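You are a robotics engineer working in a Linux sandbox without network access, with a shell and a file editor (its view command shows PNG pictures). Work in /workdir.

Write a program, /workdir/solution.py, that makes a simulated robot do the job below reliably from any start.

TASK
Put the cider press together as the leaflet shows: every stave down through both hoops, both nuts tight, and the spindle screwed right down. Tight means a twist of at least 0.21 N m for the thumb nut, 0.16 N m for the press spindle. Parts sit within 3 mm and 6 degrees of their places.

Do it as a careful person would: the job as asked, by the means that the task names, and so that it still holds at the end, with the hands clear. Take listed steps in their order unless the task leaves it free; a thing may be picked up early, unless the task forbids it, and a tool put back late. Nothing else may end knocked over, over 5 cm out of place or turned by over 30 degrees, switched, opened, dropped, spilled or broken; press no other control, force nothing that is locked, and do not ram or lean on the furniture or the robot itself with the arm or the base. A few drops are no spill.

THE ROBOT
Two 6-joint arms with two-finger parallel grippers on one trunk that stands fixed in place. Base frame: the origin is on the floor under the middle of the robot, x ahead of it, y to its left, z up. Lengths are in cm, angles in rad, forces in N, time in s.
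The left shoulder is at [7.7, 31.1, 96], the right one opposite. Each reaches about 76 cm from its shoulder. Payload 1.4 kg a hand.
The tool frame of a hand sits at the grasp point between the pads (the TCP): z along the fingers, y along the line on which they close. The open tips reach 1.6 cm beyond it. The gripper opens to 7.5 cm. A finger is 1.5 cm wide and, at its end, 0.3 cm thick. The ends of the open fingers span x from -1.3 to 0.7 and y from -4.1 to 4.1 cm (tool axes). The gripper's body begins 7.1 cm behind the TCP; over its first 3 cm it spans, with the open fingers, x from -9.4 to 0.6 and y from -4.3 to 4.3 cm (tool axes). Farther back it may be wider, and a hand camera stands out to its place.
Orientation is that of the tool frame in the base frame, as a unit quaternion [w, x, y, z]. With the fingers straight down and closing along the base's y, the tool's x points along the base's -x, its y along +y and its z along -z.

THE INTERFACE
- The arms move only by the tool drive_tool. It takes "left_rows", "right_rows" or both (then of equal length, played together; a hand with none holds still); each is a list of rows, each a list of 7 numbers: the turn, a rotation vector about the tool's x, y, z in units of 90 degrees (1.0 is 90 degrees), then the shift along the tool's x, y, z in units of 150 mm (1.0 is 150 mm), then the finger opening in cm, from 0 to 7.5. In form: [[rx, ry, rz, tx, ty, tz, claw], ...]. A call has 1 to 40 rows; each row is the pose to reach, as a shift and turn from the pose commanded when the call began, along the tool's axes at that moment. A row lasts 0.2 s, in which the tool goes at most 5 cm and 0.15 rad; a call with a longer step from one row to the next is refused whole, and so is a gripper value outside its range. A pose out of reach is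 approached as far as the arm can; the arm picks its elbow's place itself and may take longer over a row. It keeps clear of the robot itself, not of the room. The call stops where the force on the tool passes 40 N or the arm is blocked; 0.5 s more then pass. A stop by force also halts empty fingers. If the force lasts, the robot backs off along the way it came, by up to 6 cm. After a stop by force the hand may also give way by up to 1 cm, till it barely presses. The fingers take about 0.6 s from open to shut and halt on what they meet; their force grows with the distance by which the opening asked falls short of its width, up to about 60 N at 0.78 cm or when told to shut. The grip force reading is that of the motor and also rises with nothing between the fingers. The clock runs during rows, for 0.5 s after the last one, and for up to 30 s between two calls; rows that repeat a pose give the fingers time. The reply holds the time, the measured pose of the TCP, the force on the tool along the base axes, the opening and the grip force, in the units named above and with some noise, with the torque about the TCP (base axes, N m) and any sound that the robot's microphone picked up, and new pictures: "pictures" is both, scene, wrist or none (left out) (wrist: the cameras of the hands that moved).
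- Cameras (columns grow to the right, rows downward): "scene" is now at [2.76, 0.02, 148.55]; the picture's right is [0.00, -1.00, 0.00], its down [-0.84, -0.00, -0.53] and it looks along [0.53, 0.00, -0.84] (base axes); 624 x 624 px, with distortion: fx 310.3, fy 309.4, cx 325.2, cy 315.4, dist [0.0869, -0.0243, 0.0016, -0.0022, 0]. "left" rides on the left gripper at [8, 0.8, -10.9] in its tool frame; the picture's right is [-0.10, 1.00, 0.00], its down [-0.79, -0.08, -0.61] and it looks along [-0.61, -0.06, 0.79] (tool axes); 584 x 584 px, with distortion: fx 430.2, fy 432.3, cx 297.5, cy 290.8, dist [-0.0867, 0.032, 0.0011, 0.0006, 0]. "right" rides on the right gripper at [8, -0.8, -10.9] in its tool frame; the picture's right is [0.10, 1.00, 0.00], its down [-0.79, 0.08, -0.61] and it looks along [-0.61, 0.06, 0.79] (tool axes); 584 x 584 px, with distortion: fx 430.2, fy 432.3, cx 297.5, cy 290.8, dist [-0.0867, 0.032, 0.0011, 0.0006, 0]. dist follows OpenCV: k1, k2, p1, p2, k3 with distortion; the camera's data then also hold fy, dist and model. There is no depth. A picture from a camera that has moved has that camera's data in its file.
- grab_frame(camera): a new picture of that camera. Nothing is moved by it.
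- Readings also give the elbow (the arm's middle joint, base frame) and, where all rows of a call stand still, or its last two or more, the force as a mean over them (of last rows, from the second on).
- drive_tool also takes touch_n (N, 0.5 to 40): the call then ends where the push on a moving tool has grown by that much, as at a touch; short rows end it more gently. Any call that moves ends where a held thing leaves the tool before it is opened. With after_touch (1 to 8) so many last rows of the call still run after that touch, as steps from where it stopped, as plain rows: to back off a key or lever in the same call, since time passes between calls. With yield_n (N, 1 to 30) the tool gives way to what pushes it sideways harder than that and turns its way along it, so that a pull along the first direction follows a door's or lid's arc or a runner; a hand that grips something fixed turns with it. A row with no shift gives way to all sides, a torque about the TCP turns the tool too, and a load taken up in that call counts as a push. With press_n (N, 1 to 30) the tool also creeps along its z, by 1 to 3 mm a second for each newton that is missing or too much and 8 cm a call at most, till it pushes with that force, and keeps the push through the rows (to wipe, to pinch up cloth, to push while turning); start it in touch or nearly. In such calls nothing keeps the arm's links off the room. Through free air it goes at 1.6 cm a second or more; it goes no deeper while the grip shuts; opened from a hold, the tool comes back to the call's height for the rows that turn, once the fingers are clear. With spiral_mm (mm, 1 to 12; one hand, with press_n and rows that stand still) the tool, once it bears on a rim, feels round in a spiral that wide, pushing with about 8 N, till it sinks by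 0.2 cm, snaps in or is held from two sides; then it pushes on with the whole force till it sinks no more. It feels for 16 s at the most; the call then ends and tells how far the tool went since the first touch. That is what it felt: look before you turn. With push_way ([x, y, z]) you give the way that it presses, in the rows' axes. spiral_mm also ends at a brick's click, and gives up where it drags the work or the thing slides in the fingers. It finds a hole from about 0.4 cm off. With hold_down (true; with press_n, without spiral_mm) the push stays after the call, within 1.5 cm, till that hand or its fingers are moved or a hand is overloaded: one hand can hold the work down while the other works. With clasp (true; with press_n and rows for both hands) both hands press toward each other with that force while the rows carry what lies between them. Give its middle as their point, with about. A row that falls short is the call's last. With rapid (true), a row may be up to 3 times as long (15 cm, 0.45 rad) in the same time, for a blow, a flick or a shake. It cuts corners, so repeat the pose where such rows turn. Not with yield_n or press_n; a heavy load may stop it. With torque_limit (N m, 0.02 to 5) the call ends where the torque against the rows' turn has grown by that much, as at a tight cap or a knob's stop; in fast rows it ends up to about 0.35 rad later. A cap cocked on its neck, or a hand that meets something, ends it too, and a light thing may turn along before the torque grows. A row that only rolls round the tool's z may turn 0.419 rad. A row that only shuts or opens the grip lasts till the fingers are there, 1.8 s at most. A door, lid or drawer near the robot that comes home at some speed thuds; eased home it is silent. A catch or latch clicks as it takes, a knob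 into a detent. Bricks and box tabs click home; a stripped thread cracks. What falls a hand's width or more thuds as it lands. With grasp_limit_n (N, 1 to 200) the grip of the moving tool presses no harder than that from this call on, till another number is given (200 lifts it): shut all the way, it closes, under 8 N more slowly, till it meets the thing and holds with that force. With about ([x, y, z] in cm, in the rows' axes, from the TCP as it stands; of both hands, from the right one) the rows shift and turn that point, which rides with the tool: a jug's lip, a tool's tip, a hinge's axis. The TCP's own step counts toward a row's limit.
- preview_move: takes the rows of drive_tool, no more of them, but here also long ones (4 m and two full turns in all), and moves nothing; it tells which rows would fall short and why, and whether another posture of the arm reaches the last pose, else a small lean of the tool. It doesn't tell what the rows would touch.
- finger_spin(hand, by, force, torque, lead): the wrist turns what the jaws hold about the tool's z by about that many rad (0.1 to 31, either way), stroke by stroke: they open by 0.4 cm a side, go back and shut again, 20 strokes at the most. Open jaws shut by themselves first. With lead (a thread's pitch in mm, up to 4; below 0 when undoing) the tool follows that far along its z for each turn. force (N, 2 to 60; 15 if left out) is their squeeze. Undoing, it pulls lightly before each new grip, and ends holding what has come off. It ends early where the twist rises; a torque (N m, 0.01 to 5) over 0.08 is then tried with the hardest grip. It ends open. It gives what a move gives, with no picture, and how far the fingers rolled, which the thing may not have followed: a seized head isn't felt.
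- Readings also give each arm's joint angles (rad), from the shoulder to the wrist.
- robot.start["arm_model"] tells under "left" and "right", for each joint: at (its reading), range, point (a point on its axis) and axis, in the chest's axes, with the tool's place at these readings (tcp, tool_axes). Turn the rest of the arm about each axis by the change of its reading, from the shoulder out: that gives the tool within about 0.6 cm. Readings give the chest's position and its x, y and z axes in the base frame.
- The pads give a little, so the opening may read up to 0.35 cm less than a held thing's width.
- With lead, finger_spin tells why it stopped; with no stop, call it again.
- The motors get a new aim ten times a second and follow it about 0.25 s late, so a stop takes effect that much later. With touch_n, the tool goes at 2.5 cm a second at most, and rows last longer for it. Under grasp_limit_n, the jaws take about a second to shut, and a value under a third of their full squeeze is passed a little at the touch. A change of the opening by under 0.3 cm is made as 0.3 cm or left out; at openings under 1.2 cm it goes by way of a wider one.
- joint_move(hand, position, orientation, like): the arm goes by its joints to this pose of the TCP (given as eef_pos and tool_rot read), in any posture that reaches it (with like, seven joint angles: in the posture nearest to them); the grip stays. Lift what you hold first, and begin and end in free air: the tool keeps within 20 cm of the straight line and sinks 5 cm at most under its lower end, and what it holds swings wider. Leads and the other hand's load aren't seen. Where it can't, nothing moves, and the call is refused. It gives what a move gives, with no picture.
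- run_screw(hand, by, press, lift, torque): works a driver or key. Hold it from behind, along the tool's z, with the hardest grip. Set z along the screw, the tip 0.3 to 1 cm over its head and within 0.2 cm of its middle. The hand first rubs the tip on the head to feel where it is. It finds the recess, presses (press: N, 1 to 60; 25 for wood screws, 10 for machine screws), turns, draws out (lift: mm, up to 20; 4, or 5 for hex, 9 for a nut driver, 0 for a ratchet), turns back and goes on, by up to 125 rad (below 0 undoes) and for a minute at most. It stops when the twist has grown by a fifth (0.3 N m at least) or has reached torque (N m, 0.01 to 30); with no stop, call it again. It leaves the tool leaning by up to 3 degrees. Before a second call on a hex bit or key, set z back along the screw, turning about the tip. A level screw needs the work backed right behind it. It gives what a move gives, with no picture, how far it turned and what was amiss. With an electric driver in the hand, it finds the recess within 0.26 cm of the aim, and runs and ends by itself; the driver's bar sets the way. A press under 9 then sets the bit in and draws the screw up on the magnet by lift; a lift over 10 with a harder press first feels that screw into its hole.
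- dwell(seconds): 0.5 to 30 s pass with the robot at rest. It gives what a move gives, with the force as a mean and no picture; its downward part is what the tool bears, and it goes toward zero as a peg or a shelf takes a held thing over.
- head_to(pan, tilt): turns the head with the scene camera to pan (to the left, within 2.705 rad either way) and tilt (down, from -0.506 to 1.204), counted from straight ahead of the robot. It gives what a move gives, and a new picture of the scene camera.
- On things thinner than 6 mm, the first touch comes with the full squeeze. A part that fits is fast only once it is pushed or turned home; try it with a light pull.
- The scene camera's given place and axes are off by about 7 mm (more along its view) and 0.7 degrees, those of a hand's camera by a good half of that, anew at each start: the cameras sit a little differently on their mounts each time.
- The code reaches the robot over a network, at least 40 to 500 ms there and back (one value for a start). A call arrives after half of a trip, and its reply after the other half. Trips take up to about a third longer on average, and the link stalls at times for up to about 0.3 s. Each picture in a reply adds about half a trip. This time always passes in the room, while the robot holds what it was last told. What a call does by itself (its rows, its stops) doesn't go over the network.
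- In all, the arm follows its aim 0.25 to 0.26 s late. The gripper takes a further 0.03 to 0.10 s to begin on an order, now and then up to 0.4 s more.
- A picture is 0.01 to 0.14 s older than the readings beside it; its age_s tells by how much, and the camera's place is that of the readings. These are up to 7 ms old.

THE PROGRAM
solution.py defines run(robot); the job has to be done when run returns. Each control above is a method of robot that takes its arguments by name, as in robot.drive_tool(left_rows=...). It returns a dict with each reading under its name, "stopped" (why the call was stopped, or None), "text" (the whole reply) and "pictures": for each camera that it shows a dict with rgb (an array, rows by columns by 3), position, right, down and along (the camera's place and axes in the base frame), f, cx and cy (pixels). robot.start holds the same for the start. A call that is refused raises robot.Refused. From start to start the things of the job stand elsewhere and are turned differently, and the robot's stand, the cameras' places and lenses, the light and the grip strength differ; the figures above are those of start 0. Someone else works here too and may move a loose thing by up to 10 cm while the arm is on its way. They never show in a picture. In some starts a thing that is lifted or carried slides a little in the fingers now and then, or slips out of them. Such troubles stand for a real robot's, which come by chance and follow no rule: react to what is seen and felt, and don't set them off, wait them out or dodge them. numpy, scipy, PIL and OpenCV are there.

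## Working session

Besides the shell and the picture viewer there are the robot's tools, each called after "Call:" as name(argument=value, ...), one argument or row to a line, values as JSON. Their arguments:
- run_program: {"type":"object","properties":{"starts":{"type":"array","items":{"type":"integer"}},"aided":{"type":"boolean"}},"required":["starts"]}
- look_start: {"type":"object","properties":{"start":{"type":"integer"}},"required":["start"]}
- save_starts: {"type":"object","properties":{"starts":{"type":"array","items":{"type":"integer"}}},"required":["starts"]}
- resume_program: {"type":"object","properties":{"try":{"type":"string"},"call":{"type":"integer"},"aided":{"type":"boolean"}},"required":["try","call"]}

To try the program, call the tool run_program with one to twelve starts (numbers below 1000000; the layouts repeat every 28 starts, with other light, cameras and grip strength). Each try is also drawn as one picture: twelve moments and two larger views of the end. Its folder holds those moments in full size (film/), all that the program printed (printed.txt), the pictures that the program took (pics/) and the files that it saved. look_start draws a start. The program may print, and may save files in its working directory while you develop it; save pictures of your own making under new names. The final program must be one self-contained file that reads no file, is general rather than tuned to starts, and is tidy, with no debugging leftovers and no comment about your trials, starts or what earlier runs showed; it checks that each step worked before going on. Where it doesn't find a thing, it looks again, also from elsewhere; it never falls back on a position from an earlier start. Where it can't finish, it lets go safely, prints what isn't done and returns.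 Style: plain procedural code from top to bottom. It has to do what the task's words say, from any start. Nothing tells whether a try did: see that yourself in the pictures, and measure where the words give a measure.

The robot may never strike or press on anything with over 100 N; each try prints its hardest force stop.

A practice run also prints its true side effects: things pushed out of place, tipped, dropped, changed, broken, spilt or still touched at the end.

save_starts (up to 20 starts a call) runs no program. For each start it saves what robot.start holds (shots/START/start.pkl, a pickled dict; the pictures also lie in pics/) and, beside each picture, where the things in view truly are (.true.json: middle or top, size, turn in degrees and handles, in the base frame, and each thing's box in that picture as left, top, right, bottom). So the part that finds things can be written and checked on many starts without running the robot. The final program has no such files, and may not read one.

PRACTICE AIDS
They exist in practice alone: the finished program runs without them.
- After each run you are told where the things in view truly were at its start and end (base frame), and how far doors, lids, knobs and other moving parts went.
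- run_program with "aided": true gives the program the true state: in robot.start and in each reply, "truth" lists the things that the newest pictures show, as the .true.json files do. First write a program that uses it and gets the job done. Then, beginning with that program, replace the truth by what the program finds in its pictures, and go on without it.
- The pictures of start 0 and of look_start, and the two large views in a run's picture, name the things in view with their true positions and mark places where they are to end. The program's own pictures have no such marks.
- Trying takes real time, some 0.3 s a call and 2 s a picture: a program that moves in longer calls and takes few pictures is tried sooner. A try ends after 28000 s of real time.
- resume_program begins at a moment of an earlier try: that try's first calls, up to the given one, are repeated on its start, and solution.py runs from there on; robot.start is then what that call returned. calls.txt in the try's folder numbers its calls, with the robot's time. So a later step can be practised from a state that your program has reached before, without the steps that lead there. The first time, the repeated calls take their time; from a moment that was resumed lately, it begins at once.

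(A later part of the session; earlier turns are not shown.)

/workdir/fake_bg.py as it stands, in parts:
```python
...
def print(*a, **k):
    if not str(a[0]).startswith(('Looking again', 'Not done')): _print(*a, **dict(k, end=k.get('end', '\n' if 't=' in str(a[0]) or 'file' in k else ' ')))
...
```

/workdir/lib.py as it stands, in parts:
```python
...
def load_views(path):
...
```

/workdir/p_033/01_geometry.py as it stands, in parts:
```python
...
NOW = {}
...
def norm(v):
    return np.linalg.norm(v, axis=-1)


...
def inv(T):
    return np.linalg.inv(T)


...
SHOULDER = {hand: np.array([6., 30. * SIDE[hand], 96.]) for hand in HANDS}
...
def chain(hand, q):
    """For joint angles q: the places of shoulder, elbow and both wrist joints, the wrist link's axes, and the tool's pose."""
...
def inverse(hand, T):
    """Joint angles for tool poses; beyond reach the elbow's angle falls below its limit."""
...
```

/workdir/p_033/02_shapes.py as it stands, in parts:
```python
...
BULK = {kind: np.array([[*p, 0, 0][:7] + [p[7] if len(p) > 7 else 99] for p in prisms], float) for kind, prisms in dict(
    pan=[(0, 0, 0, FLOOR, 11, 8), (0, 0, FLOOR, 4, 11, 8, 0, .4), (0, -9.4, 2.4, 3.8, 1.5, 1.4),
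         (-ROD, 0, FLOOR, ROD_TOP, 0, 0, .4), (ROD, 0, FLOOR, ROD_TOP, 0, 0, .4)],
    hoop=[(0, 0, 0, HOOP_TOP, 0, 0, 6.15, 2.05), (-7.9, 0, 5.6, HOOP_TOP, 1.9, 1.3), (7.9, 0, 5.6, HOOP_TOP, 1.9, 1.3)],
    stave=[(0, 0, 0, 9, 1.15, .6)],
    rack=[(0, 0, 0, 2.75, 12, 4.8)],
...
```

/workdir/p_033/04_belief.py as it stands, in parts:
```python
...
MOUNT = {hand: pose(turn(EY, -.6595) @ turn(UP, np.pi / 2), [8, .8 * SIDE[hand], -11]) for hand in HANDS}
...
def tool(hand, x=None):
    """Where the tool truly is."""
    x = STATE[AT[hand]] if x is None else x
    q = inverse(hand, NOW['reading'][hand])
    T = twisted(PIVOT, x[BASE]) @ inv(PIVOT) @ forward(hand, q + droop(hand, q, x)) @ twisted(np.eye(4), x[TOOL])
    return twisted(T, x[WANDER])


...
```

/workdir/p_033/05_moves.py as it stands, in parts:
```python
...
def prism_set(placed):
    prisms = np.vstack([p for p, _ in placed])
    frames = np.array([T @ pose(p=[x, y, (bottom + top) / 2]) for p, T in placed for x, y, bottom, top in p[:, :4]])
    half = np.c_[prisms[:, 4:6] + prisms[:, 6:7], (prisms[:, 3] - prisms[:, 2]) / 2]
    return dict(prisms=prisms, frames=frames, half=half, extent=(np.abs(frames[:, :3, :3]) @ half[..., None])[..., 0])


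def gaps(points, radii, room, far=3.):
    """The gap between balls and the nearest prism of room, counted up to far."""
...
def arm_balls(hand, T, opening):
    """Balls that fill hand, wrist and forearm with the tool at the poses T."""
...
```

```bash
cd /workdir && ls runs/033_start151/pics | grep -E "^(50[0-9]|51[0-9]|2[5-9][0-9])" | head -0; ls runs/033_start151/pics | wc -l; cat > t49.py <<'EOF'
exec(open('/workdir/lib.py').read())
thing, cams = load_views('/workdir/runs/033_start151/views1.pkl')
for T in (tool('right'), cams[0]['T'] @ inv(MOUNT['right'])):
    print('tool', T[:3, 3], 'q', inverse('right', T), 'cam', (T @ MOUNT['right'])[:3, 3])
    P, r = arm_balls('right', T, 7.5); g = gaps(P, r, prism_set([(BULK['trunk'], np.eye(4))]), 20.); print(g.min(), P[g.argmin()], chain('right', inverse('right', T))[0])
    d = norm(P[:, :2] - SHOULDER['right'][:2]) - r; print('axis', d.min(), P[d.argmin()])
print(thing['was'][0][:3, 3], NOW['reply']['right_joint angles'], NOW['reply']['text'][-600:])
EOF
python t49.py
```

```text
632
tool [11.32 -43.08 93.34] q [-1.22 -0.65 2.44 1.06 -0.11 -0.30] cam [3.88 -35.27 101.01]
4.731906864393277 [14.39 -40.63 91.89] [[6.69 -31.88 96.00]
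 [1.14 -16.80 116.94]
 [9.85 -40.46 117.60]
 [10.59 -42.47 110.52]]
axis -3.1416401050909872 [6.37 -30.99 117.34]
tool [11.12 -43.03 93.16] q [-1.23 -0.67 2.45 1.06 -0.12 -0.36] cam [3.34 -35.50 100.77]
4.5301778569821884 [14.08 -40.46 91.69] [[6.67 -31.88 96.00]
 [1.21 -16.51 116.75]
 [9.64 -40.27 117.41]
 [10.37 -42.30 110.33]]
axis -3.390110242651723 [6.27 -30.76 117.15]
[15.12 -49.00 74.01] [-1.243, -0.684, 0.0, 2.449, 1.04, 1.48, -0.349] _joint angles: [0.969, 0.726, 0.0, 0.698, 0.906, 1.257, -0.304]
left_elbow: [17.0, 13.9, 115.71]
right_eef_pos: [10.67, -43.8, 93.52]
right_tool_rot: [0.149, 0.419, 0.891, -0.088]
right_wrist_force: [-1.0, -1.4, -0.6]
right_ft_torque: [0.09, -0.1, 0.26]
right_gripper_width: 7.49
right_grip_force: 0.1
right_joint angles: [-1.243, -0.684, 0.0, 2.449, 1.04, 1.48, -0.349]
right_elbow: [1.3, -16.08, 116.39]
right joints allow a turn about the tool's z of: [0.0, -0.698]
chest position: [-0.0, -0.0, 96.01]
chest axes: [[1.0, 0.0, 0.0], [0.0, 1.0, 0.0], [0.0, 0.0, 1.0]]
head pan, tilt: [-0.497, 0.949]
```

```bash
cd /workdir && python - <<'EOF'
import glob, re, collections, numpy as np
for f in sorted(glob.glob('runs/02[2-9]*/out.txt')) + sorted(glob.glob('runs/033*/out.txt')):
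    L = [l for l in open(f) if 'truth-b' not in l and '  spot' not in l]
    out = []; n = 0
    for i, l in enumerate(L):
        s = l.split()
        if len(s) > 4 and s[2] == 'width' and float(s[4]) > .8 and float(s[3]) > .5:
            n += 1
            nxt = [x.split() for x in L[i + 1:i + 7]]
            sees = [x for x in nxt if len(x) > 4 and x[2].startswith('see')]
            sl = [x for x in nxt[:5] if len(x) > 2 and x[2] == 'SLIPPED']
            if sl: out.append(f'SLIP[{s[0][1:]} {sl[0][3]} w{s[4]} h{sl[0][-2]}]'); continue
            if not sees: continue
            first = [x for x in sees if x[0] == sees[0][0]]
            ws = [x[4] for x in first]; u = float(first[0][-1][4:])
            if len(first) > 1 or u > 5.5: out.append(f'[{first[0][2]} w{s[4]} {" ".join(ws)} u{u}]')
    if n: print(f[5:17], n, ' '.join(out)[:330])
EOF
```

```text
022_start1/o 3 [see32 w1.98 hoo:2720/0.60 u6.1]
022_start12/ 5 
022_start2/o 2 
022_start3/o 19 
023_start1/o 17 [see106 w3.20 lea:23/0.00 bea:187/0.49 u1.6]
023_start12/ 20 [see110 w3.00 nut:131/0.27 nut:133/0.32 nut:134/0.35 u3.8]
023_start2/o 17 
023_start5/o 10 
025_start1/o 1 
026_start112 21 [see30 w1.98 hoo:2949/0.64 u5.6] [see108 w1.20 sta:210/0.28 sta:188/0.44 u2.2] [see128 w1.96 sle:129/0.50 u8.6] [see141 w3.00 nut:154/0.40 u6.1]
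026_start114 2 
026_start117 18 SLIP[456 nut w3.00 h8.49]
026_start119 22 
026_start121 23 
026_start126 22 [see43 w1.10 spi:18/0.04 spi:16/0.78 u2.3]
026_start138 21 [see27 w2.30 sta:257/0.57 u6.4] [see39 w1.20 sta:216/0.51 u6.3] [see44 w2.30 sta:181/0.45 u10.7] [see49 w1.20 sta:198/0.46 u8.1] [see54 w1.20 sta:250/0.51 u10.5] [see64 w1.20 sta:215/0.52 u5.7]
029_start144 14 
029_start145 24 
029_start147 20 SLIP[576 nut w3.00 h5.32] [see176 w3.00 nut:103/0.33 nut:106/0.34 u2.2]
029_start154 22 SLIP[636 beam w2.40 h0.13]
029_start166 20 
029_start168 1 
033_start142 19 
033_start144 15 
033_start151 23 [see33 w1.98 hoo:1998/0.56 hoo:2000/0.56 u0.5] [see169 w3.00 nut:163/0.28 nut:164/0.28 nut:164/0.28 nut:164/0.29 u2.7] [see177 w3.00 nut:163/0.29 nut:165/0.31 nut:165/0.30 nut:167/0.30 u2.7]
033_start154 24 
033_start168 2 
033_start171 20 SLIP[759 spindle w1.10 h1.64]
033_start174 20 
033_start176 21 
033_start178 28 [see17 w2.38 plu:294/0.60 u5.7] [see84 w2.30 sta:161/0.51 sta:161/0.51 sta:151/0.48 sta:151/0.48 u0.4] [see95 w2.30 sta:157/0.52 sta:157/0.52 sta:158/0.52 sta:157/0.52 u0.5] [see113 w2.30 sta:153/0.54 sta:153/0.54 sta:152/0.54 sta:153/0.54 u1.2]
033_start181 19 
033_start183 18 
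033_start184 20 [see159 w1.56 spi:255/0.29 spi:248/0.47 u2.5] SLIP[812 spindle w1.56 h10.86]
```

```bash
cd /workdir && wc p/*.py && cat mk.sh ed.py
```

```text
   176    875   5972 p/01_geometry.py
   167   1455   9154 p/02_shapes.py
   198   1712  11421 p/03_edges.py
   301   1526  11762 p/04_belief.py
   250   1496  12220 p/05_moves.py
   257   1981  15085 p/06_find.py
   255   1810  14029 p/07_plan.py
   145    834   6892 p/07b_look.py
   288   1688  14385 p/08_work.py
   104    672   5353 p/09_screw.py
   170   1209   9419 p/09b_pan.py
    99    413   3567 p/09c_run.py
    93    791   6640 p/dev.py
    37    309   2440 p/x1.py
    63    381   3447 p/x2.py
    16     91    794 p/x3.py
    47    290   2520 p/x4.py
    40    303   2639 p/x5.py
    22    202   1894 p/x6.py
     4     23    236 p/x7.py
     7     37    459 p/x8.py
    23    209   1642 p/x9.py
  2762  18307 141970 total
#!/bin/bash
# mk.sh files... : practice build
cd /workdir; cat p/0*.py p/dev.py "$@" > solution.py; python -c "import ast;ast.parse(open('solution.py').read())"; python -m pyflakes solution.py 2>/dev/null | head
def sub(path, *pairs):
    s = open('/workdir/p/' + path).read()
    for a, b in zip(pairs[::2], pairs[1::2]):
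        assert s.count(a) == 1, (path, s.count(a), a)
        s = s.replace(a, b)
    open('/workdir/p/' + path, 'w').write(s)
```

```bash
cd /workdir && cat p/01_geometry.py p/02_shapes.py p/03_edges.py
```

```text
"""Assembles the cider press with both arms.

Lengths are in cm, angles in rad, and a pose is a 4 x 4 matrix. Every part is known as a few convex solids. Their edges are
fitted to the pictures, and one Kalman filter keeps the parts' poses together with the errors of the arms and cameras.
"""
import cv2
import numpy as np
from scipy.sparse.csgraph import dijkstra
from scipy.spatial import ConvexHull
from scipy.spatial.transform import Rotation

HANDS = ('left', 'right')
OTHER = {'left': 'right', 'right': 'left'}
SIDE = {'left': 1, 'right': -1}
EX, EY, UP = np.eye(3)
TABLE = 74.
RANDOM = np.random.default_rng(0)
NOW = {}


# ---------------------------------------------------------------- geometry

def norm(v):
    return np.linalg.norm(v, axis=-1)


def unit(v):
    return v / (norm(v)[..., None] + 1e-12)


def rot(v):
    """Rotation matrices of rotation vectors."""
    v = np.asarray(v, float)
    half = norm(v)[..., None, None] / (2 * np.pi)
    K = np.cross(np.eye(3), v[..., None, :])
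    return np.eye(3) + np.sinc(2 * half) * K + .5 * np.sinc(half) ** 2 * K @ K


def turn(axis, angle):
    return rot(np.multiply.outer(angle, axis))


def rotvec(R):
    return Rotation.from_matrix(R).as_rotvec()


def pose(R=np.eye(3), p=np.zeros(3)):
    T = np.zeros(np.broadcast_shapes(R.shape[:-2], np.shape(p)[:-1]) + (4, 4))
    T[..., :3, :3], T[..., :3, 3], T[..., 3, 3] = R, p, 1
    return T


def inv(T):
    return np.linalg.inv(T)


def carried(T, points):
    """Points given in the frames T, in the outer frame."""
    return np.asarray(points, float) @ np.swapaxes(T[..., :3, :3], -1, -2) + T[..., None, :3, 3]


def shifted(T, by):
    return pose(T[..., :3, :3], T[..., :3, 3] + by)


def raised(T, by):
    return shifted(T, np.multiply.outer(by, UP))


def backed(T, by):
    return shifted(T, -by * T[..., :3, 2])


def swung(T, centre, angles):
    """T turned about the upright line through centre."""
    return pose(turn(UP, angles), centre) @ shifted(T, -centre)


def twisted(T, d):
    """T shifted by d[:3] and turned by d[3:] about its own origin, along the outer axes."""
    return pose(rot(d[..., 3:]) @ T[..., :3, :3], T[..., :3, 3] + d[..., :3])


def twist_to(A, B):
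    return np.r_[B[:3, 3] - A[:3, 3], rotvec(B[:3, :3] @ A[:3, :3].T)]


def twist_at(origin, point):
    """Turns a twist about origin into the same twist about point."""
    M = np.eye(6)
    M[:3, 3:] = np.cross(np.eye(3), origin - point)
    return M


def both(R):
    return np.kron(np.eye(2), R)


def heading(v):
    return np.arctan2(v[..., 1], v[..., 0])


def wrapped(a, period=2 * np.pi):
    return (a + period / 2) % period - period / 2


def leaning(towards, tilt):
    """Tool axes with the fingers leaning from straight down towards a heading; they close level."""
    return turn(UP, towards) @ turn(EY, -np.asarray(tilt)) @ np.diag([-1., 1, -1])


def grid(*ranges):
    return [a.ravel() for a in np.meshgrid(*ranges, indexing='ij')]


# ---------------------------------------------------------------- the arms

SHOULDER = {hand: np.array([6., 30. * SIDE[hand], 96.]) for hand in HANDS}
LINKS = np.array([26.4, 25.224, 7.4])
OUTSET, ELBOW_KINK = 2., .2402
TCP = np.array([4.4, 0, 16.63])
LIMITS = np.array([[-2.58, 2.58], [-1.535, 2.059], [.42, 3.054], [-1.535, 1.535], [-1.25, 1.25], [-2.059, 2.059]])
TIPS = 1.57


def chain(hand, q):
    """For joint angles q: the places of shoulder, elbow and both wrist joints, the wrist link's axes, and the tool's pose."""
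    lean = np.cumsum(q[..., 1:4], -1) - [0, ELBOW_KINK, 0]
    base = turn(UP, q[..., 0])
    out = np.cumsum(np.insert(LINKS * np.sin(lean), 0, OUTSET, -1), -1)
    high = np.cumsum(np.insert(LINKS * np.cos(lean), 0, 0, -1), -1)
    points = SHOULDER[hand] + out[..., None] * base[..., None, :, 0] + high[..., None] * UP
    wrist = base @ turn(EY, lean[..., 2])
    R = wrist @ turn(EX, q[..., 4]) @ turn(UP, q[..., 5])
    return points, wrist, pose(R, points[..., 3, :] + R @ TCP)


def forward(hand, q):
    return chain(hand, q)[2]


def inverse(hand, T):
    """Joint angles for tool poses; beyond reach the elbow's angle falls below its limit."""
    R = T[..., :3, :3]
    w = T[..., :3, 3] - R @ TCP - SHOULDER[hand]
    M = turn(UP, -heading(w)) @ R
    pitch = np.arctan2(M[..., 0, 2], M[..., 2, 2]) % (2 * np.pi)
    out, high = norm(w[..., :2]) - OUTSET - LINKS[2] * np.sin(pitch), w[..., 2] - LINKS[2] * np.cos(pitch)
    elbow = np.arccos(np.clip((out ** 2 + high ** 2 - LINKS[0] ** 2 - LINKS[1] ** 2) / (2 * LINKS[0] * LINKS[1]), -1, 1))
    upper = np.arctan2(out, high) - np.arctan2(LINKS[1] * np.sin(elbow), LINKS[0] + LINKS[1] * np.cos(elbow))
    elbow = elbow + ELBOW_KINK
    return np.stack([heading(w), upper, elbow, pitch - upper - elbow, -np.arcsin(np.clip(M[..., 1, 2], -1, 1)),
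                     np.arctan2(M[..., 1, 0], M[..., 1, 1])], -1)


def slack(q):
    """How far joint angles are from their limits."""
    return np.minimum(q - LIMITS[:, 0], LIMITS[:, 1] - q).min(-1)


def joint_slopes(points, wrist, T):
    """The twist of the tool for a turn of each joint, as columns."""
    pitch = wrist[..., 1]
    axes = np.stack([0 * pitch + UP, pitch, pitch, pitch, wrist[..., 0], T[..., :3, 2]], -2)
    levers = T[..., None, :3, 3] - points[..., [0, 0, 1, 2, 3, 3], :]
    levers[..., 0, :] += OUTSET * np.cross(pitch, UP)
    return np.swapaxes(np.concatenate([np.cross(axes, levers), axes], -1), -1, -2)


def weight_torques(points, wrist, T, load):
    """What the links and a load (kg) put on the four joints that bear them, in N m."""
    middles = (points[..., :-1, :] + points[..., 1:, :]) / 2
    centres = np.concatenate([middles, points[..., 3:, :] + 5 * T[..., None, :3, 2], T[..., None, :3, 3]], -2)
    masses = np.triu(np.tile([1.3, 1., .5, 1., load], (4, 1)))
    moments = masses @ centres - masses.sum(1)[:, None] * points
    return (np.cross(moments, -.0981 * UP) * np.swapaxes(wrist[..., [1, 1, 1, 0]], -1, -2)).sum(-1)


# ---------------------------------------------------------------- what the things look like

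GREEN, RED, WOOD, BLACK, STEEL, BRASS, BROWN, HOLE, WHITE = range(9)
# brightness, red - green and blue - green of each paint, and how far its brightness can be trusted
PAINT = np.array([[150, -30, -35, .5], [110, 140, -5, .2], [150, 45, -45, .2], [45, 0, 0, 1], [170, 0, 0, 0],
                  [150, 30, -110, .2], [90, 35, -30, .5], [25, 5, -5, 1], [210, 0, 0, .5]], float)
ROD, ROD_TOP, FLOOR, HOOP_TOP, SLOT = 8.5, 18., 3., 6.2, 5.
BEAM_TOP, BUSH_TOP, SHAFT, KNOB = 1.74, 2.3, 6.55, 2.32


def rect(x0, x1, y0, y1, z):
    return [[x0, y0, z], [x1, y0, z], [x1, y1, z], [x0, y1, z]]


def box(x0, x1, y0, y1, z0, z1):
    return rect(x0, x1, y0, y1, z0) + rect(x0, x1, y0, y1, z1)


def lathe(profile, x=0., y=0., n=20):
    k = 2 / (1 + np.cos(np.pi / n))
    return [[x + k * r * np.cos(a), y + k * r * np.sin(a), z] for r, z in profile for a in np.arange(n) * 2 * np.pi / n]


def tube(r, z0, z1, x=0., y=0., n=20):
    return lathe([(r, z0), (r, z1)], x, y, n)


def bore(r, z, x=0.):
    return tube(r, z - .01, z + .005, x, n=16)


def model(solids):
    """Joins convex solids [(points, paint)] into arrays of their corners, face planes and edges."""
    corners, planes, ends, normals, areas, count = [], [], [], [], [], 0
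    for points, _ in solids:
        hull = ConvexHull(np.asarray(points, float))
        areas.append(hull.area)
        eq = hull.equations
        face = np.argmax(eq[:, :3] @ eq[:, :3].T > 1 - 1e-7, axis=1)
        edges = np.array([(tri[(k + 1) % 3], tri[(k + 2) % 3], face[i], face[j]) for i, tri in enumerate(hull.simplices)
                          for k, j in enumerate(hull.neighbors[i]) if j > i and face[i] != face[j]])
        corners.append(hull.points)
        planes.append(eq[np.unique(face)])
        ends.append(edges[:, :2] + count)
        normals.append(eq[edges[:, 2:], :3])
        count += len(points)
    return dict(points=np.vstack(corners), npoints=np.array([len(c) for c in corners]), planes=np.vstack(planes),
                nplanes=np.array([len(p) for p in planes]), ends=np.vstack(ends), normals=np.vstack(normals),
                paint=np.array([paint for _, paint in solids]), corners=corners, areas=areas,
                middle=np.average([c.mean(0) for c in corners], 0, areas))


def pan_solids():
    red = [box(-11, 11, -8, 8, 2.4, FLOOR), box(-11, 11, 7.6, 8, FLOOR, 3.97), box(-1.5, 1.5, -10.8, -8, 2.4, FLOOR)]
    for s in (-1, 1):
        red += [box(s * 11, s * 10.6, -8, 8, FLOOR, 3.97), box(s * 11, s * 1.1, -8, -7.6, FLOOR, 3.97),
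                box(s * 1.5, s * 1.1, -10.8, -8, FLOOR, 3.78)]
        red += [tube(.9, 0, 2.4, s * 9.26, y, 16) for y in (-6.25, 6.25)]
    rods = [lathe([(.39, FLOOR), (.39, ROD_TOP - .1), (.3, ROD_TOP)], x, 0, 16) for x in (-ROD, ROD)]
    return [(p, RED) for p in red] + [(p, STEEL) for p in rods]


def hoop_solids():
    k = np.tan(np.pi / 10)

    def bar(near, far, z):
        return [[r, s * r * k, z] for r in (near, far) for s in (-1, 1)]

    def web(half, z):
        side = np.array([[4.23, half, z], [5.79, half, z]])
        return [*side, *(side * [1, -1, 1]) @ turn(UP, np.pi / 5).T, [5.79, 5.79 * k, z]]

    steel = []
    for low, top in ((0, 1.2), (5, HOOP_TOP)):
        sector = [bar(5.69, 6.02, low) + bar(5.69, 6.02, top - .1) + bar(5.79, 6.02, top),
                  bar(4.04, 4.33, low) + bar(4.04, 4.33, top - .1) + bar(4.04, 4.23, top),
                  web(1.23, low) + web(1.23, top - .1) + web(1.33, top)]
        steel += [np.array(p) @ turn(UP, i * np.pi / 5).T for i in range(10) for p in sector]
    steel += [np.array(box(5.83, 6.14, -.39, .39, 1.2, 5)) @ turn(UP, a).T for a in np.radians([54, 126, 234, 306])]
    steel += [box(s * 6.02, s * 9.8, -1.28, 1.28, 5.62, HOOP_TOP) for s in (-1, 1)]
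    return [(p, STEEL) for p in steel] + [(bore(.49, HOOP_TOP, x), GREEN) for x in (-ROD, ROD)]


def finger_solids(s):
    cuts = [rect(back, front, 0, s * thick, z) for z, back, front, thick in
            ((TIPS, -.57, .58, .3), (-1.2, -2.7, .62, .75), (-4.2, -5.4, .65, 2.))]
    return [(cuts[0] + cuts[1], BLACK), (cuts[1] + cuts[2], BLACK)]


def rig_solids(s):
    return [(box(-2, 8.2, -.7 + .5 * s, .7 + .5 * s, -12.9, -11.6), BLACK), (box(7.8, 10.4, .8 * s - 1.3, .8 * s + 1.3, -13.6, -11.4), BLACK)]


MODEL = {kind: model(solids) for kind, solids in dict(
    pan=pan_solids(),
    hoop=hoop_solids(),
    stave=[(box(-1.15, 1.15, -.6, .6, .2, 8.8) + box(-.95, .95, -.4, .4, 0, 9), WOOD)],
    rack=[(box(-12, 12, -4.8, 4.8, 0, 2.75), BROWN)],
    plunger=[(tube(3.9, 0, 1.5, n=32), WOOD), (tube(1.19, 1.5, 9.6), WOOD), (tube(1.19, 9.6, 10.5), STEEL)],
    sleeve=[(tube(.98, 0, 5.6), BLACK), (bore(.5, 5.6), HOLE), (bore(.5, .005), HOLE)],
    nut=[(lathe([(1.49, .6), (1.49, 1.52), (1.42, 1.6)], n=24), BRASS), (tube(1., 0, .6), BRASS), (bore(.46, 1.6), HOLE)],
    beam=[(box(-10, 10, -1.6, 1.6, 0, BEAM_TOP), RED), (tube(1.2, BEAM_TOP, BUSH_TOP), BRASS), (bore(.8, BUSH_TOP), HOLE),
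          (bore(.49, BEAM_TOP, -ROD), HOLE), (bore(.49, BEAM_TOP, ROD), HOLE)],
    spindle=[(lathe([(.37, 0), (.47, .1), (.47, 2.3)], n=16), STEEL), (tube(.58, 2.3, SHAFT, n=16), STEEL),
             (tube(KNOB - .03, SHAFT + .03, SHAFT + 1.53, n=24), BLACK)],
    block=[(box(-3, 3, -3, 3, 0, 3.3), BROWN), (bore(.66, 3.3), HOLE)],
    leaflet=[(np.array(box(0, .3, -20.8, 20.8, 0, 29.4)) @ turn(EY, .515).T, WHITE)],
    trunk=[(box(-8, 17.5, -44, 44, 70, 86), BLACK)] + [(tube(6.5, 86, 101, 6, y, 8), BLACK) for y in (-30, 30)],
    wrist=[(box(-9.5, -2.9, -3, 3, -3, 3), BLACK), (box(-6, 3.3, -3.3, 3.3, -10.7, -3), BLACK)],
    link=[(box(-3.6, 3.6, -3.4, 3.4, -2, 26), WHITE)]).items()}
FINGER = {s: model(finger_solids(s)) for s in (-1, 1)}
KNUCKLE = {s: model([(box(-7, .7, 0, s * 2.3, -6.8, -4.2), BLACK)]) for s in (-1, 1)}
PALM = model([(box(-9.4, .8, -5.5, 5.5, -8.6, -5.9), BLACK), (tube(2.9, -19, -8.6, -4.4, n=10), BLACK)])
RIG = {hand: model(rig_solids(SIDE[hand])) for hand in HANDS}
ROUND = ('plunger', 'sleeve', 'nut', 'spindle')
# How well a thing that is in its place fits its outline, compared with the others.
CRISP = dict(spindle=.55, hoop=.8, nut=.85, pan=1.15)
MASS = dict(hoop=.4, stave=.02, plunger=.1, sleeve=.03, beam=.3, nut=.06, spindle=.06)

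# For keeping clear, a thing is a few upright prisms: x, y, bottom, top, half length, half width, corner radius, wall.
BULK = {kind: np.array([[*p, 0, 0][:7] + [p[7] if len(p) > 7 else 99] for p in prisms], float) for kind, prisms in dict(
    pan=[(0, 0, 0, FLOOR, 11, 8), (0, 0, FLOOR, 4, 11, 8, 0, .4), (0, -9.4, 2.4, 3.8, 1.5, 1.4),
         (-ROD, 0, FLOOR, ROD_TOP, 0, 0, .4), (ROD, 0, FLOOR, ROD_TOP, 0, 0, .4)],
    hoop=[(0, 0, 0, HOOP_TOP, 0, 0, 6.15, 2.05), (-7.9, 0, 5.6, HOOP_TOP, 1.9, 1.3), (7.9, 0, 5.6, HOOP_TOP, 1.9, 1.3)],
    stave=[(0, 0, 0, 9, 1.15, .6)],
    rack=[(0, 0, 0, 2.75, 12, 4.8)],
    plunger=[(0, 0, 0, 1.5, 0, 0, 3.9), (0, 0, 1.5, 10.5, 0, 0, 1.2)],
    sleeve=[(0, 0, 0, 5.6, 0, 0, 1)],
    nut=[(0, 0, 0, 1.6, 0, 0, 1.5)],
    beam=[(0, 0, 0, BEAM_TOP - .2, 10, 1.6), (0, 0, 1, BUSH_TOP, 0, 0, 1.2)],
    spindle=[(0, 0, 0, SHAFT, 0, 0, .6), (0, 0, SHAFT, SHAFT + 1.56, 0, 0, KNOB)],
    block=[(0, 0, 0, 3.3, 3, 3)],
    leaflet=[(x, 0, 0, top, 2.5, 21) for x, top in ((2.5, 9), (7.5, 18), (12.5, 26))],
    press=[(0, 0, 0, 4, 11, 8), (0, 0, 4, 12, 0, 0, 6.2), (0, 0, 4, 18.4, 10, 1.6)],
    trunk=[(5, 0, 0, 87, 12.5, 44), (-2.5, 0, 0, 160, 0, 0, 4.5)]).items()}


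def skin(prisms, step=1.5):
    """Points spread over the sides of prisms."""
    points = []
    for x, y, bottom, top, a, b, r, _ in prisms:
        if r:
            ring = r * turn(UP, np.linspace(0, 2 * np.pi, int(2 * np.pi * r / step) + 4, endpoint=False))[:, :2, 0]
        else:
            ring = np.transpose(grid(np.linspace(-a, a, int(2 * a / step) + 2), np.linspace(-b, b, int(2 * b / step) + 2)))
            ring = ring[(np.abs(ring) == [a, b]).any(1)]
        points += [[x + u, y + v, z] for u, v in ring for z in np.linspace(bottom, top, int((top - bottom) / step / 1.5) + 2)]
    return np.array(points)


def hand_balls(hand):
    """Balls that fill a hand, in its tool frame: x, y, z, radius, and the side to which the opening moves them."""
    balls = []
    for z, back, r in ((1.42, -.6, .16), (.8, -1.15, .21), (0, -1.8, .28), (-.8, -2.4, .35), (-1.7, -3.15, .48),
                       (-2.7, -4.1, .7), (-3.8, -5.1, .95), (-5.2, -7.2, 1.15), (-6.2, -9.4, 1.15)):
        for x in np.linspace(back + r, .62 - r, int((.62 - back - 2 * r) / max(.9, 1.8 * r)) + 2):
            balls += [(x, s * r, z, r, s) for s in (-1, 1)]
    balls += [(x, y, -7.4, 1.45, 0) for x, y in zip(*grid(np.linspace(-8.1, -.5, 4), np.linspace(-3.8, 3.8, 4)))]
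    balls += [(-4.4, 0, z, 3.2, 0) for z in (-10.5, -13.5, -16.6)]
    balls += [(x, .5 * SIDE[hand], -12.2, 1., 0) for x in np.arange(-1, 7.5, 1.3)]
    return np.array(balls + [(9., .8 * SIDE[hand], -12.2, 1.65, 0)])


SKIN = {kind: skin(prisms) for kind, prisms in BULK.items() if kind != 'trunk'}
BALLS = {hand: hand_balls(hand) for hand in HANDS}


# ---------------------------------------------------------------- fitting solids to the edges in pictures

def camera(name, picture):
    rgb = picture['rgb'].astype(np.float32) * NOW['gains'][name]
    planes = np.dstack([rgb.mean(2), rgb[..., 0] - rgb[..., 1], rgb[..., 2] - rgb[..., 1]])
    u, _, v = np.linalg.svd(np.array([picture['right'], picture['down'], picture['along']]).T)
    return dict(name=name, rgb=rgb, planes=cv2.GaussianBlur(planes, (0, 0), .7), size=np.array(rgb.shape[1::-1]),
                f=np.array([picture['f'], picture.get('fy', picture['f'])]), c=np.array([picture['cx'], picture['cy']]),
                dist=picture.get('dist', np.zeros(5)), given=pose(u @ v, picture['position']))


def to_pixel(cam, xy):
    k1, k2, p1, p2, k3 = cam['dist']
    x, y = xy[..., 0], xy[..., 1]
    r = np.minimum(x * x + y * y, 3)
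    g = 1 + r * (k1 + r * (k2 + r * k3))
    bent = [x * g + 2 * p1 * x * y + p2 * (r + 2 * x * x), y * g + p1 * (r + 2 * y * y) + 2 * p2 * x * y]
    return np.stack(bent, -1) * cam['f'] + cam['c']


def flat(T, points):
    """Points as seen by an ideal camera of focal length 1 at T."""
    P = (points - T[:3, 3]) @ T[:3, :3]
    return P[..., :2] / np.maximum(P[..., 2:], 1e-3)


def stage(T, bodies):
    """All solids of the bodies [(model, pose)] in the frame of a camera at T."""
    points, planes, owner = [], [], []
    for k, (m, B) in enumerate(bodies):
        D = inv(T) @ B
        n = m['planes'][:, :3] @ D[:3, :3].T
        points.append(carried(D, m['points']))
        planes.append(np.c_[n, m['planes'][:, 3] - n @ D[:3, 3]])
        owner += [k] * len(m['paint'])
    npoints, nplanes, paint = (np.concatenate([m[key] for m, _ in bodies]) for key in ('npoints', 'nplanes', 'paint'))
    P, at = np.vstack(points), np.cumsum(npoints) - npoints
    xy = P[:, :2] / np.maximum(P[:, 2:], 1e-2)
    low, high = np.minimum.reduceat(xy, at), np.maximum.reduceat(xy, at)
    low[np.maximum.reduceat(P[:, 2], at) < .5] = 1e9
    return dict(points=points, planes=np.vstack(planes), nplanes=nplanes, first=np.cumsum(nplanes) - nplanes,
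                low=low, high=high, paint=paint, owner=np.array(owner))


def cast(st, xy):
    """Depth, solid (-1: none) and face normal that the rays through xy meet first."""
    depth, which, normal = np.full(len(xy), 1e4), np.full(len(xy), -1), np.zeros((len(xy), 3))
    x, y = xy[:, :1], xy[:, 1:]
    ray, solid = np.nonzero((x > st['low'][:, 0]) & (x < st['high'][:, 0]) & (y > st['low'][:, 1]) & (y < st['high'][:, 1]))
    if len(ray):
        n = st['nplanes'][solid]
        at = np.cumsum(n) - n
        index = np.arange(n.sum()) + np.repeat(st['first'][solid] - at, n)
        way, plane = xy[np.repeat(ray, n)], st['planes'][index]
        slope = plane[:, 0] * way[:, 0] + plane[:, 1] * way[:, 1] + plane[:, 2]
        t = -plane[:, 3] / np.where(slope == 0, 1e-12, slope)
        entries = np.where(slope < 0, t, -1e9)
        enter, leave = np.maximum.reduceat(entries, at), np.minimum.reduceat(np.where(slope < 0, 1e9, t), at)
        face = np.maximum.reduceat(np.where(entries == np.repeat(enter, n), index, 0), at)
        hit = np.flatnonzero((enter < leave) & (enter > .5))
        hit = hit[np.argsort(-enter[hit])]
        depth[ray[hit]], which[ray[hit]], normal[ray[hit]] = enter[hit], solid[hit], st['planes'][face[hit], :3]
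    return depth, which, normal


def outline(cam, T, bodies, count, gap):
    """Points, gap pixels apart, on the visible edges of the first count bodies."""
    st, f, found = stage(T, bodies), cam['f'][0], []
    for k, (m, B) in enumerate(bodies[:count]):
        A, E = st['points'][k][m['ends'].T]
        front = np.einsum('ekj,ej->ek', m['normals'], (inv(B) @ T)[:3, 3] - m['points'][m['ends'][:, 0]]) > 0
        sharp = np.einsum('ej,ej->e', m['normals'][:, 0], m['normals'][:, 1]) < .85
        e = np.flatnonzero(((front[:, 0] != front[:, 1]) | (front[:, 0] & sharp)) & (A[:, 2] > 2) & (E[:, 2] > 2))
        n = np.minimum(norm(A[e, :2] / A[e, 2:] - E[e, :2] / E[e, 2:]) * f / gap + (e * .618) % 1, 150).astype(int)
        along = (np.arange(n.sum()) - np.repeat(np.cumsum(n) - n, n) + .5) / np.repeat(n, n)
        e = np.repeat(e, n)
        found.append((A[e] + along[:, None] * (E[e] - A[e]), E[e] - A[e], np.full(len(e), k)))
    P, way, body = (np.concatenate(a) for a in zip(*found))
    uv = to_pixel(cam, P[:, :2] / P[:, 2:])
    P, way, body, uv = (a[((uv > 4) & (uv < cam['size'] - 5)).all(1)] for a in (P, way, body, uv))
    xy = P[:, :2] / P[:, 2:]
    tangent = unit(way[:, :2] - xy * way[:, 2:])
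    n = tangent[:, ::-1] * [-1, 1]
    depth, which, normal = (np.array(np.split(a, 2)) for a in cast(st, np.vstack([xy - n * .9 / f, xy + n * .9 / f])))
    paint = np.where(which >= 0, st['paint'][which], GREEN)
    tol = .12 + P[:, 2] * 4 / f
    own = (which >= 0) & (st['owner'][which] == body) & (depth < P[:, 2] + 4 * tol)
    shows = ((normal[0] * normal[1]).sum(1) < .88) | (np.abs(depth[0] - depth[1]) > 2.5 * tol) | (paint[0] != paint[1])
    keep = (depth.min(0) > P[:, 2] - tol) & own.any(0) & shows
    gain = norm(to_pixel(cam, xy + n / f) - uv) * f / P[:, 2]
    out = dict(point=carried(T, P), uv=uv, n=unit(to_pixel(cam, xy + tangent / f) - uv)[:, ::-1] * [-1, 1], body=body,
               paint=paint.T, slope=np.c_[n, -(n * xy).sum(1)] * gain[:, None] @ T[:3, :3].T)
    return {key: value[keep] for key, value in out.items()}


def edge_peaks(cam, edge, reach):
    """Across each outline point, pixel by pixel: how much like the expected edge a peak there is, and its exact offset."""
    t = np.arange(-reach - 2, reach + 3.)
    across = edge['uv'][:, None] + t[:, None] * edge['n'][:, None]
    aside = edge['n'][:, None, ::-1] * [1, -1]
    taps = [cv2.remap(cam['planes'], (across + k * aside).astype(np.float32), None, cv2.INTER_LINEAR,
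                      borderMode=cv2.BORDER_REPLICATE) for k in (-1.5, 0, 1.5)]
    line, weight = sum(taps) / 3, np.array([1, 1.3, .8], np.float32)
    step = (line[:, 2:] - line[:, :-2]) / 2 * weight
    size, lengthwise = norm(step), norm((taps[2] - taps[0])[:, 1:-1] / 3 * weight)
    a, b = PAINT[edge['paint'].T]
    most, least = np.maximum(a[:, 3], b[:, 3]), np.minimum(a[:, 3], b[:, 3])
    trust = np.c_[np.minimum(most, 2 * least + .2 * (most == 1)), np.ones((len(a), 2))]
    want, step = (b - a)[:, :3] * trust * weight, step * trust[:, None]
    agree = np.einsum('itk,ik->it', step, unit(want)) / np.sqrt(norm(step) ** 2 + 1)
    sure = np.clip(norm(want) / 80, 0, 1)[:, None]
    strength = size / (cv2.blur(line[..., 0], (9, 1))[:, 1:-1] + 60) * 210
    score = strength / (strength + 7) * np.clip(1 - sure * (.9 - agree), 0, 1)
    score = score * size ** 2 / (size ** 2 + 4 * lengthwise ** 2 + 1e-6)
    left, mid, right = size[:, :-2], size[:, 1:-1], size[:, 2:]
    peak = (mid > left) & (mid >= right) & (strength[:, 1:-1] > 1.8)
    offset = t[2:-2] + np.where(peak, .5 * (left - right) / np.minimum(left - 2 * mid + right, -1e-6), 0)
    return np.where(peak, score[:, 1:-1], 0), offset


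def pull_table(score, offset, sigma):
    """For each whole-pixel offset: where the best peak within about sigma is, and its worth."""
    k, n = int(np.ceil(2.5 * sigma)), score.shape[1]
    t = np.arange(n) - (n - 1) / 2
    best, worth, target = np.zeros(score.shape), np.zeros(score.shape), np.tile(t, (len(score), 1))
    score, offset = (np.pad(a, ((0, 0), (k, k))) for a in (score, offset))
    for j in range(2 * k + 1):
        s, o = score[:, j:j + n], offset[:, j:j + n]
        value = s * np.exp(-.5 * ((o - t) / sigma) ** 2)
        better = value > best
        best, worth, target = np.where(better, value, best), np.where(better, s, worth), np.where(better, o, target)
    return target, worth


def pulls(table, shift, sigma):
    """How far and how strongly the picture pulls at outline points that have been shifted."""
    target, worth = table
    n = target.shape[1]
    i = np.clip(np.rint(shift + (n - 1) / 2).astype(int), 0, n - 1) + np.arange(len(target)) * n
    rest = target.ravel()[i] - shift
    return rest, worth.ravel()[i] * np.exp(-.5 * (rest / sigma) ** 2)


def lever(edge, about):
    return np.c_[edge['slope'], np.cross(edge['point'] - about, edge['slope'])]


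def match(cams, bodies, rest, L, least=0.):
    """Moves cameras and bodies till the bodies' edges fit the pictures.

    Their twists (cameras first) are L @ u, for u of unit variance; rest(cam, T) gives all else that may hide them.
    Returns u, what the pictures tell about u, and for each body its number of outline points and their mean worth.
    Bodies whose worth stays below least have no say in the result.
    """
    u, spread, count = np.zeros(L.shape[1]), 1., len(bodies)
    for sweep in range(4):
        d = (L @ u).reshape(-1, 6)
        placed = [(m, twisted(T, d[len(cams) + k])) for k, (m, T) in enumerate(bodies)]
        origins, edges, rows = np.array([T[:3, 3] for _, T in placed]), [], []
        for i, cam in enumerate(cams):
            T = twisted(cam['T'], d[i])
            edge = outline(cam, T, placed + rest(cam, T), count, cam['f'][0] / (60 if sweep == 0 else 90))
            J = np.zeros((len(edge['uv']), len(d), 6))
            J[:, i] = -lever(edge, T[:3, 3])
            J[np.arange(len(J)), len(cams) + edge['body']] = lever(edge, origins[edge['body']])
            edges.append(edge)
            rows.append(J.reshape(-1, d.size) @ L)
        J, body = np.vstack(rows), np.concatenate([edge['body'] for edge in edges])
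        if len(J) < 6:
            return u, np.zeros((len(u), len(u))), np.zeros(count), np.zeros(count)
        wide = spread * max(np.percentile(norm(J[body == k]), 80) for k in np.unique(body))
        search = sweep < 2 and wide > 1
        reach = int(np.clip(2.5 * wide + 4, 5, 70)) if search else 5
        peaks = [edge_peaks(cam, edge, reach) for cam, edge in zip(cams, edges) if len(edge['uv'])]
        score, offset = (np.vstack(a) for a in zip(*peaks))
        tries = int(np.clip(12 * wide, 30, 200)) if search else 0
        U = np.vstack([0 * u, RANDOM.normal(size=(tries, len(u))) * spread * RANDOM.uniform(.3, 1.2, (tries, 1))])
        for sigma in [s for s in (8, 4) if search and s < 1.2 * wide] + [2] * (sweep < 3) + [1]:
            table, noise = pull_table(score, offset, sigma), (2. * sigma) ** 2
            if len(U) > 1:
                gain = np.linalg.inv(.4 * J.T @ J / noise + np.eye(len(u)))
                for _ in range(6):
                    r, w = pulls(table, U @ J.T, sigma)
                    U = U + ((w * r) @ J / noise - u - U) @ gain
                worth = pulls(table, U @ J.T, sigma)[1].sum(1) / 4 - norm(u + U) ** 2 / 2
                U = U[np.argsort(-worth)[:max(len(U) // 2, 8) if sigma > 1 else 1]]
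            for _ in range(5 * (len(U) == 1)):
                r, w = pulls(table, J @ U[0], sigma)
                U = U + np.linalg.solve((J.T * w) @ J / noise + np.eye(len(u)), J.T @ (w * r) / noise - u - U[0])
        u, spread = u + U[0], min(1., max(.2, 3 / max(wide, 1e-6)))
    r, w = pulls(table, J @ U[0], 1)
    trace_match(cams, edges, w, J @ U[0])
    points = np.bincount(body, minlength=count)
    worth = np.bincount(body, w, count) / np.maximum(points, 1)
    weighted = J.T * w * (worth >= least)[body] / 4
    return u + np.linalg.solve(weighted @ J + np.eye(len(u)), weighted @ r - u), weighted @ J, points, worth
```

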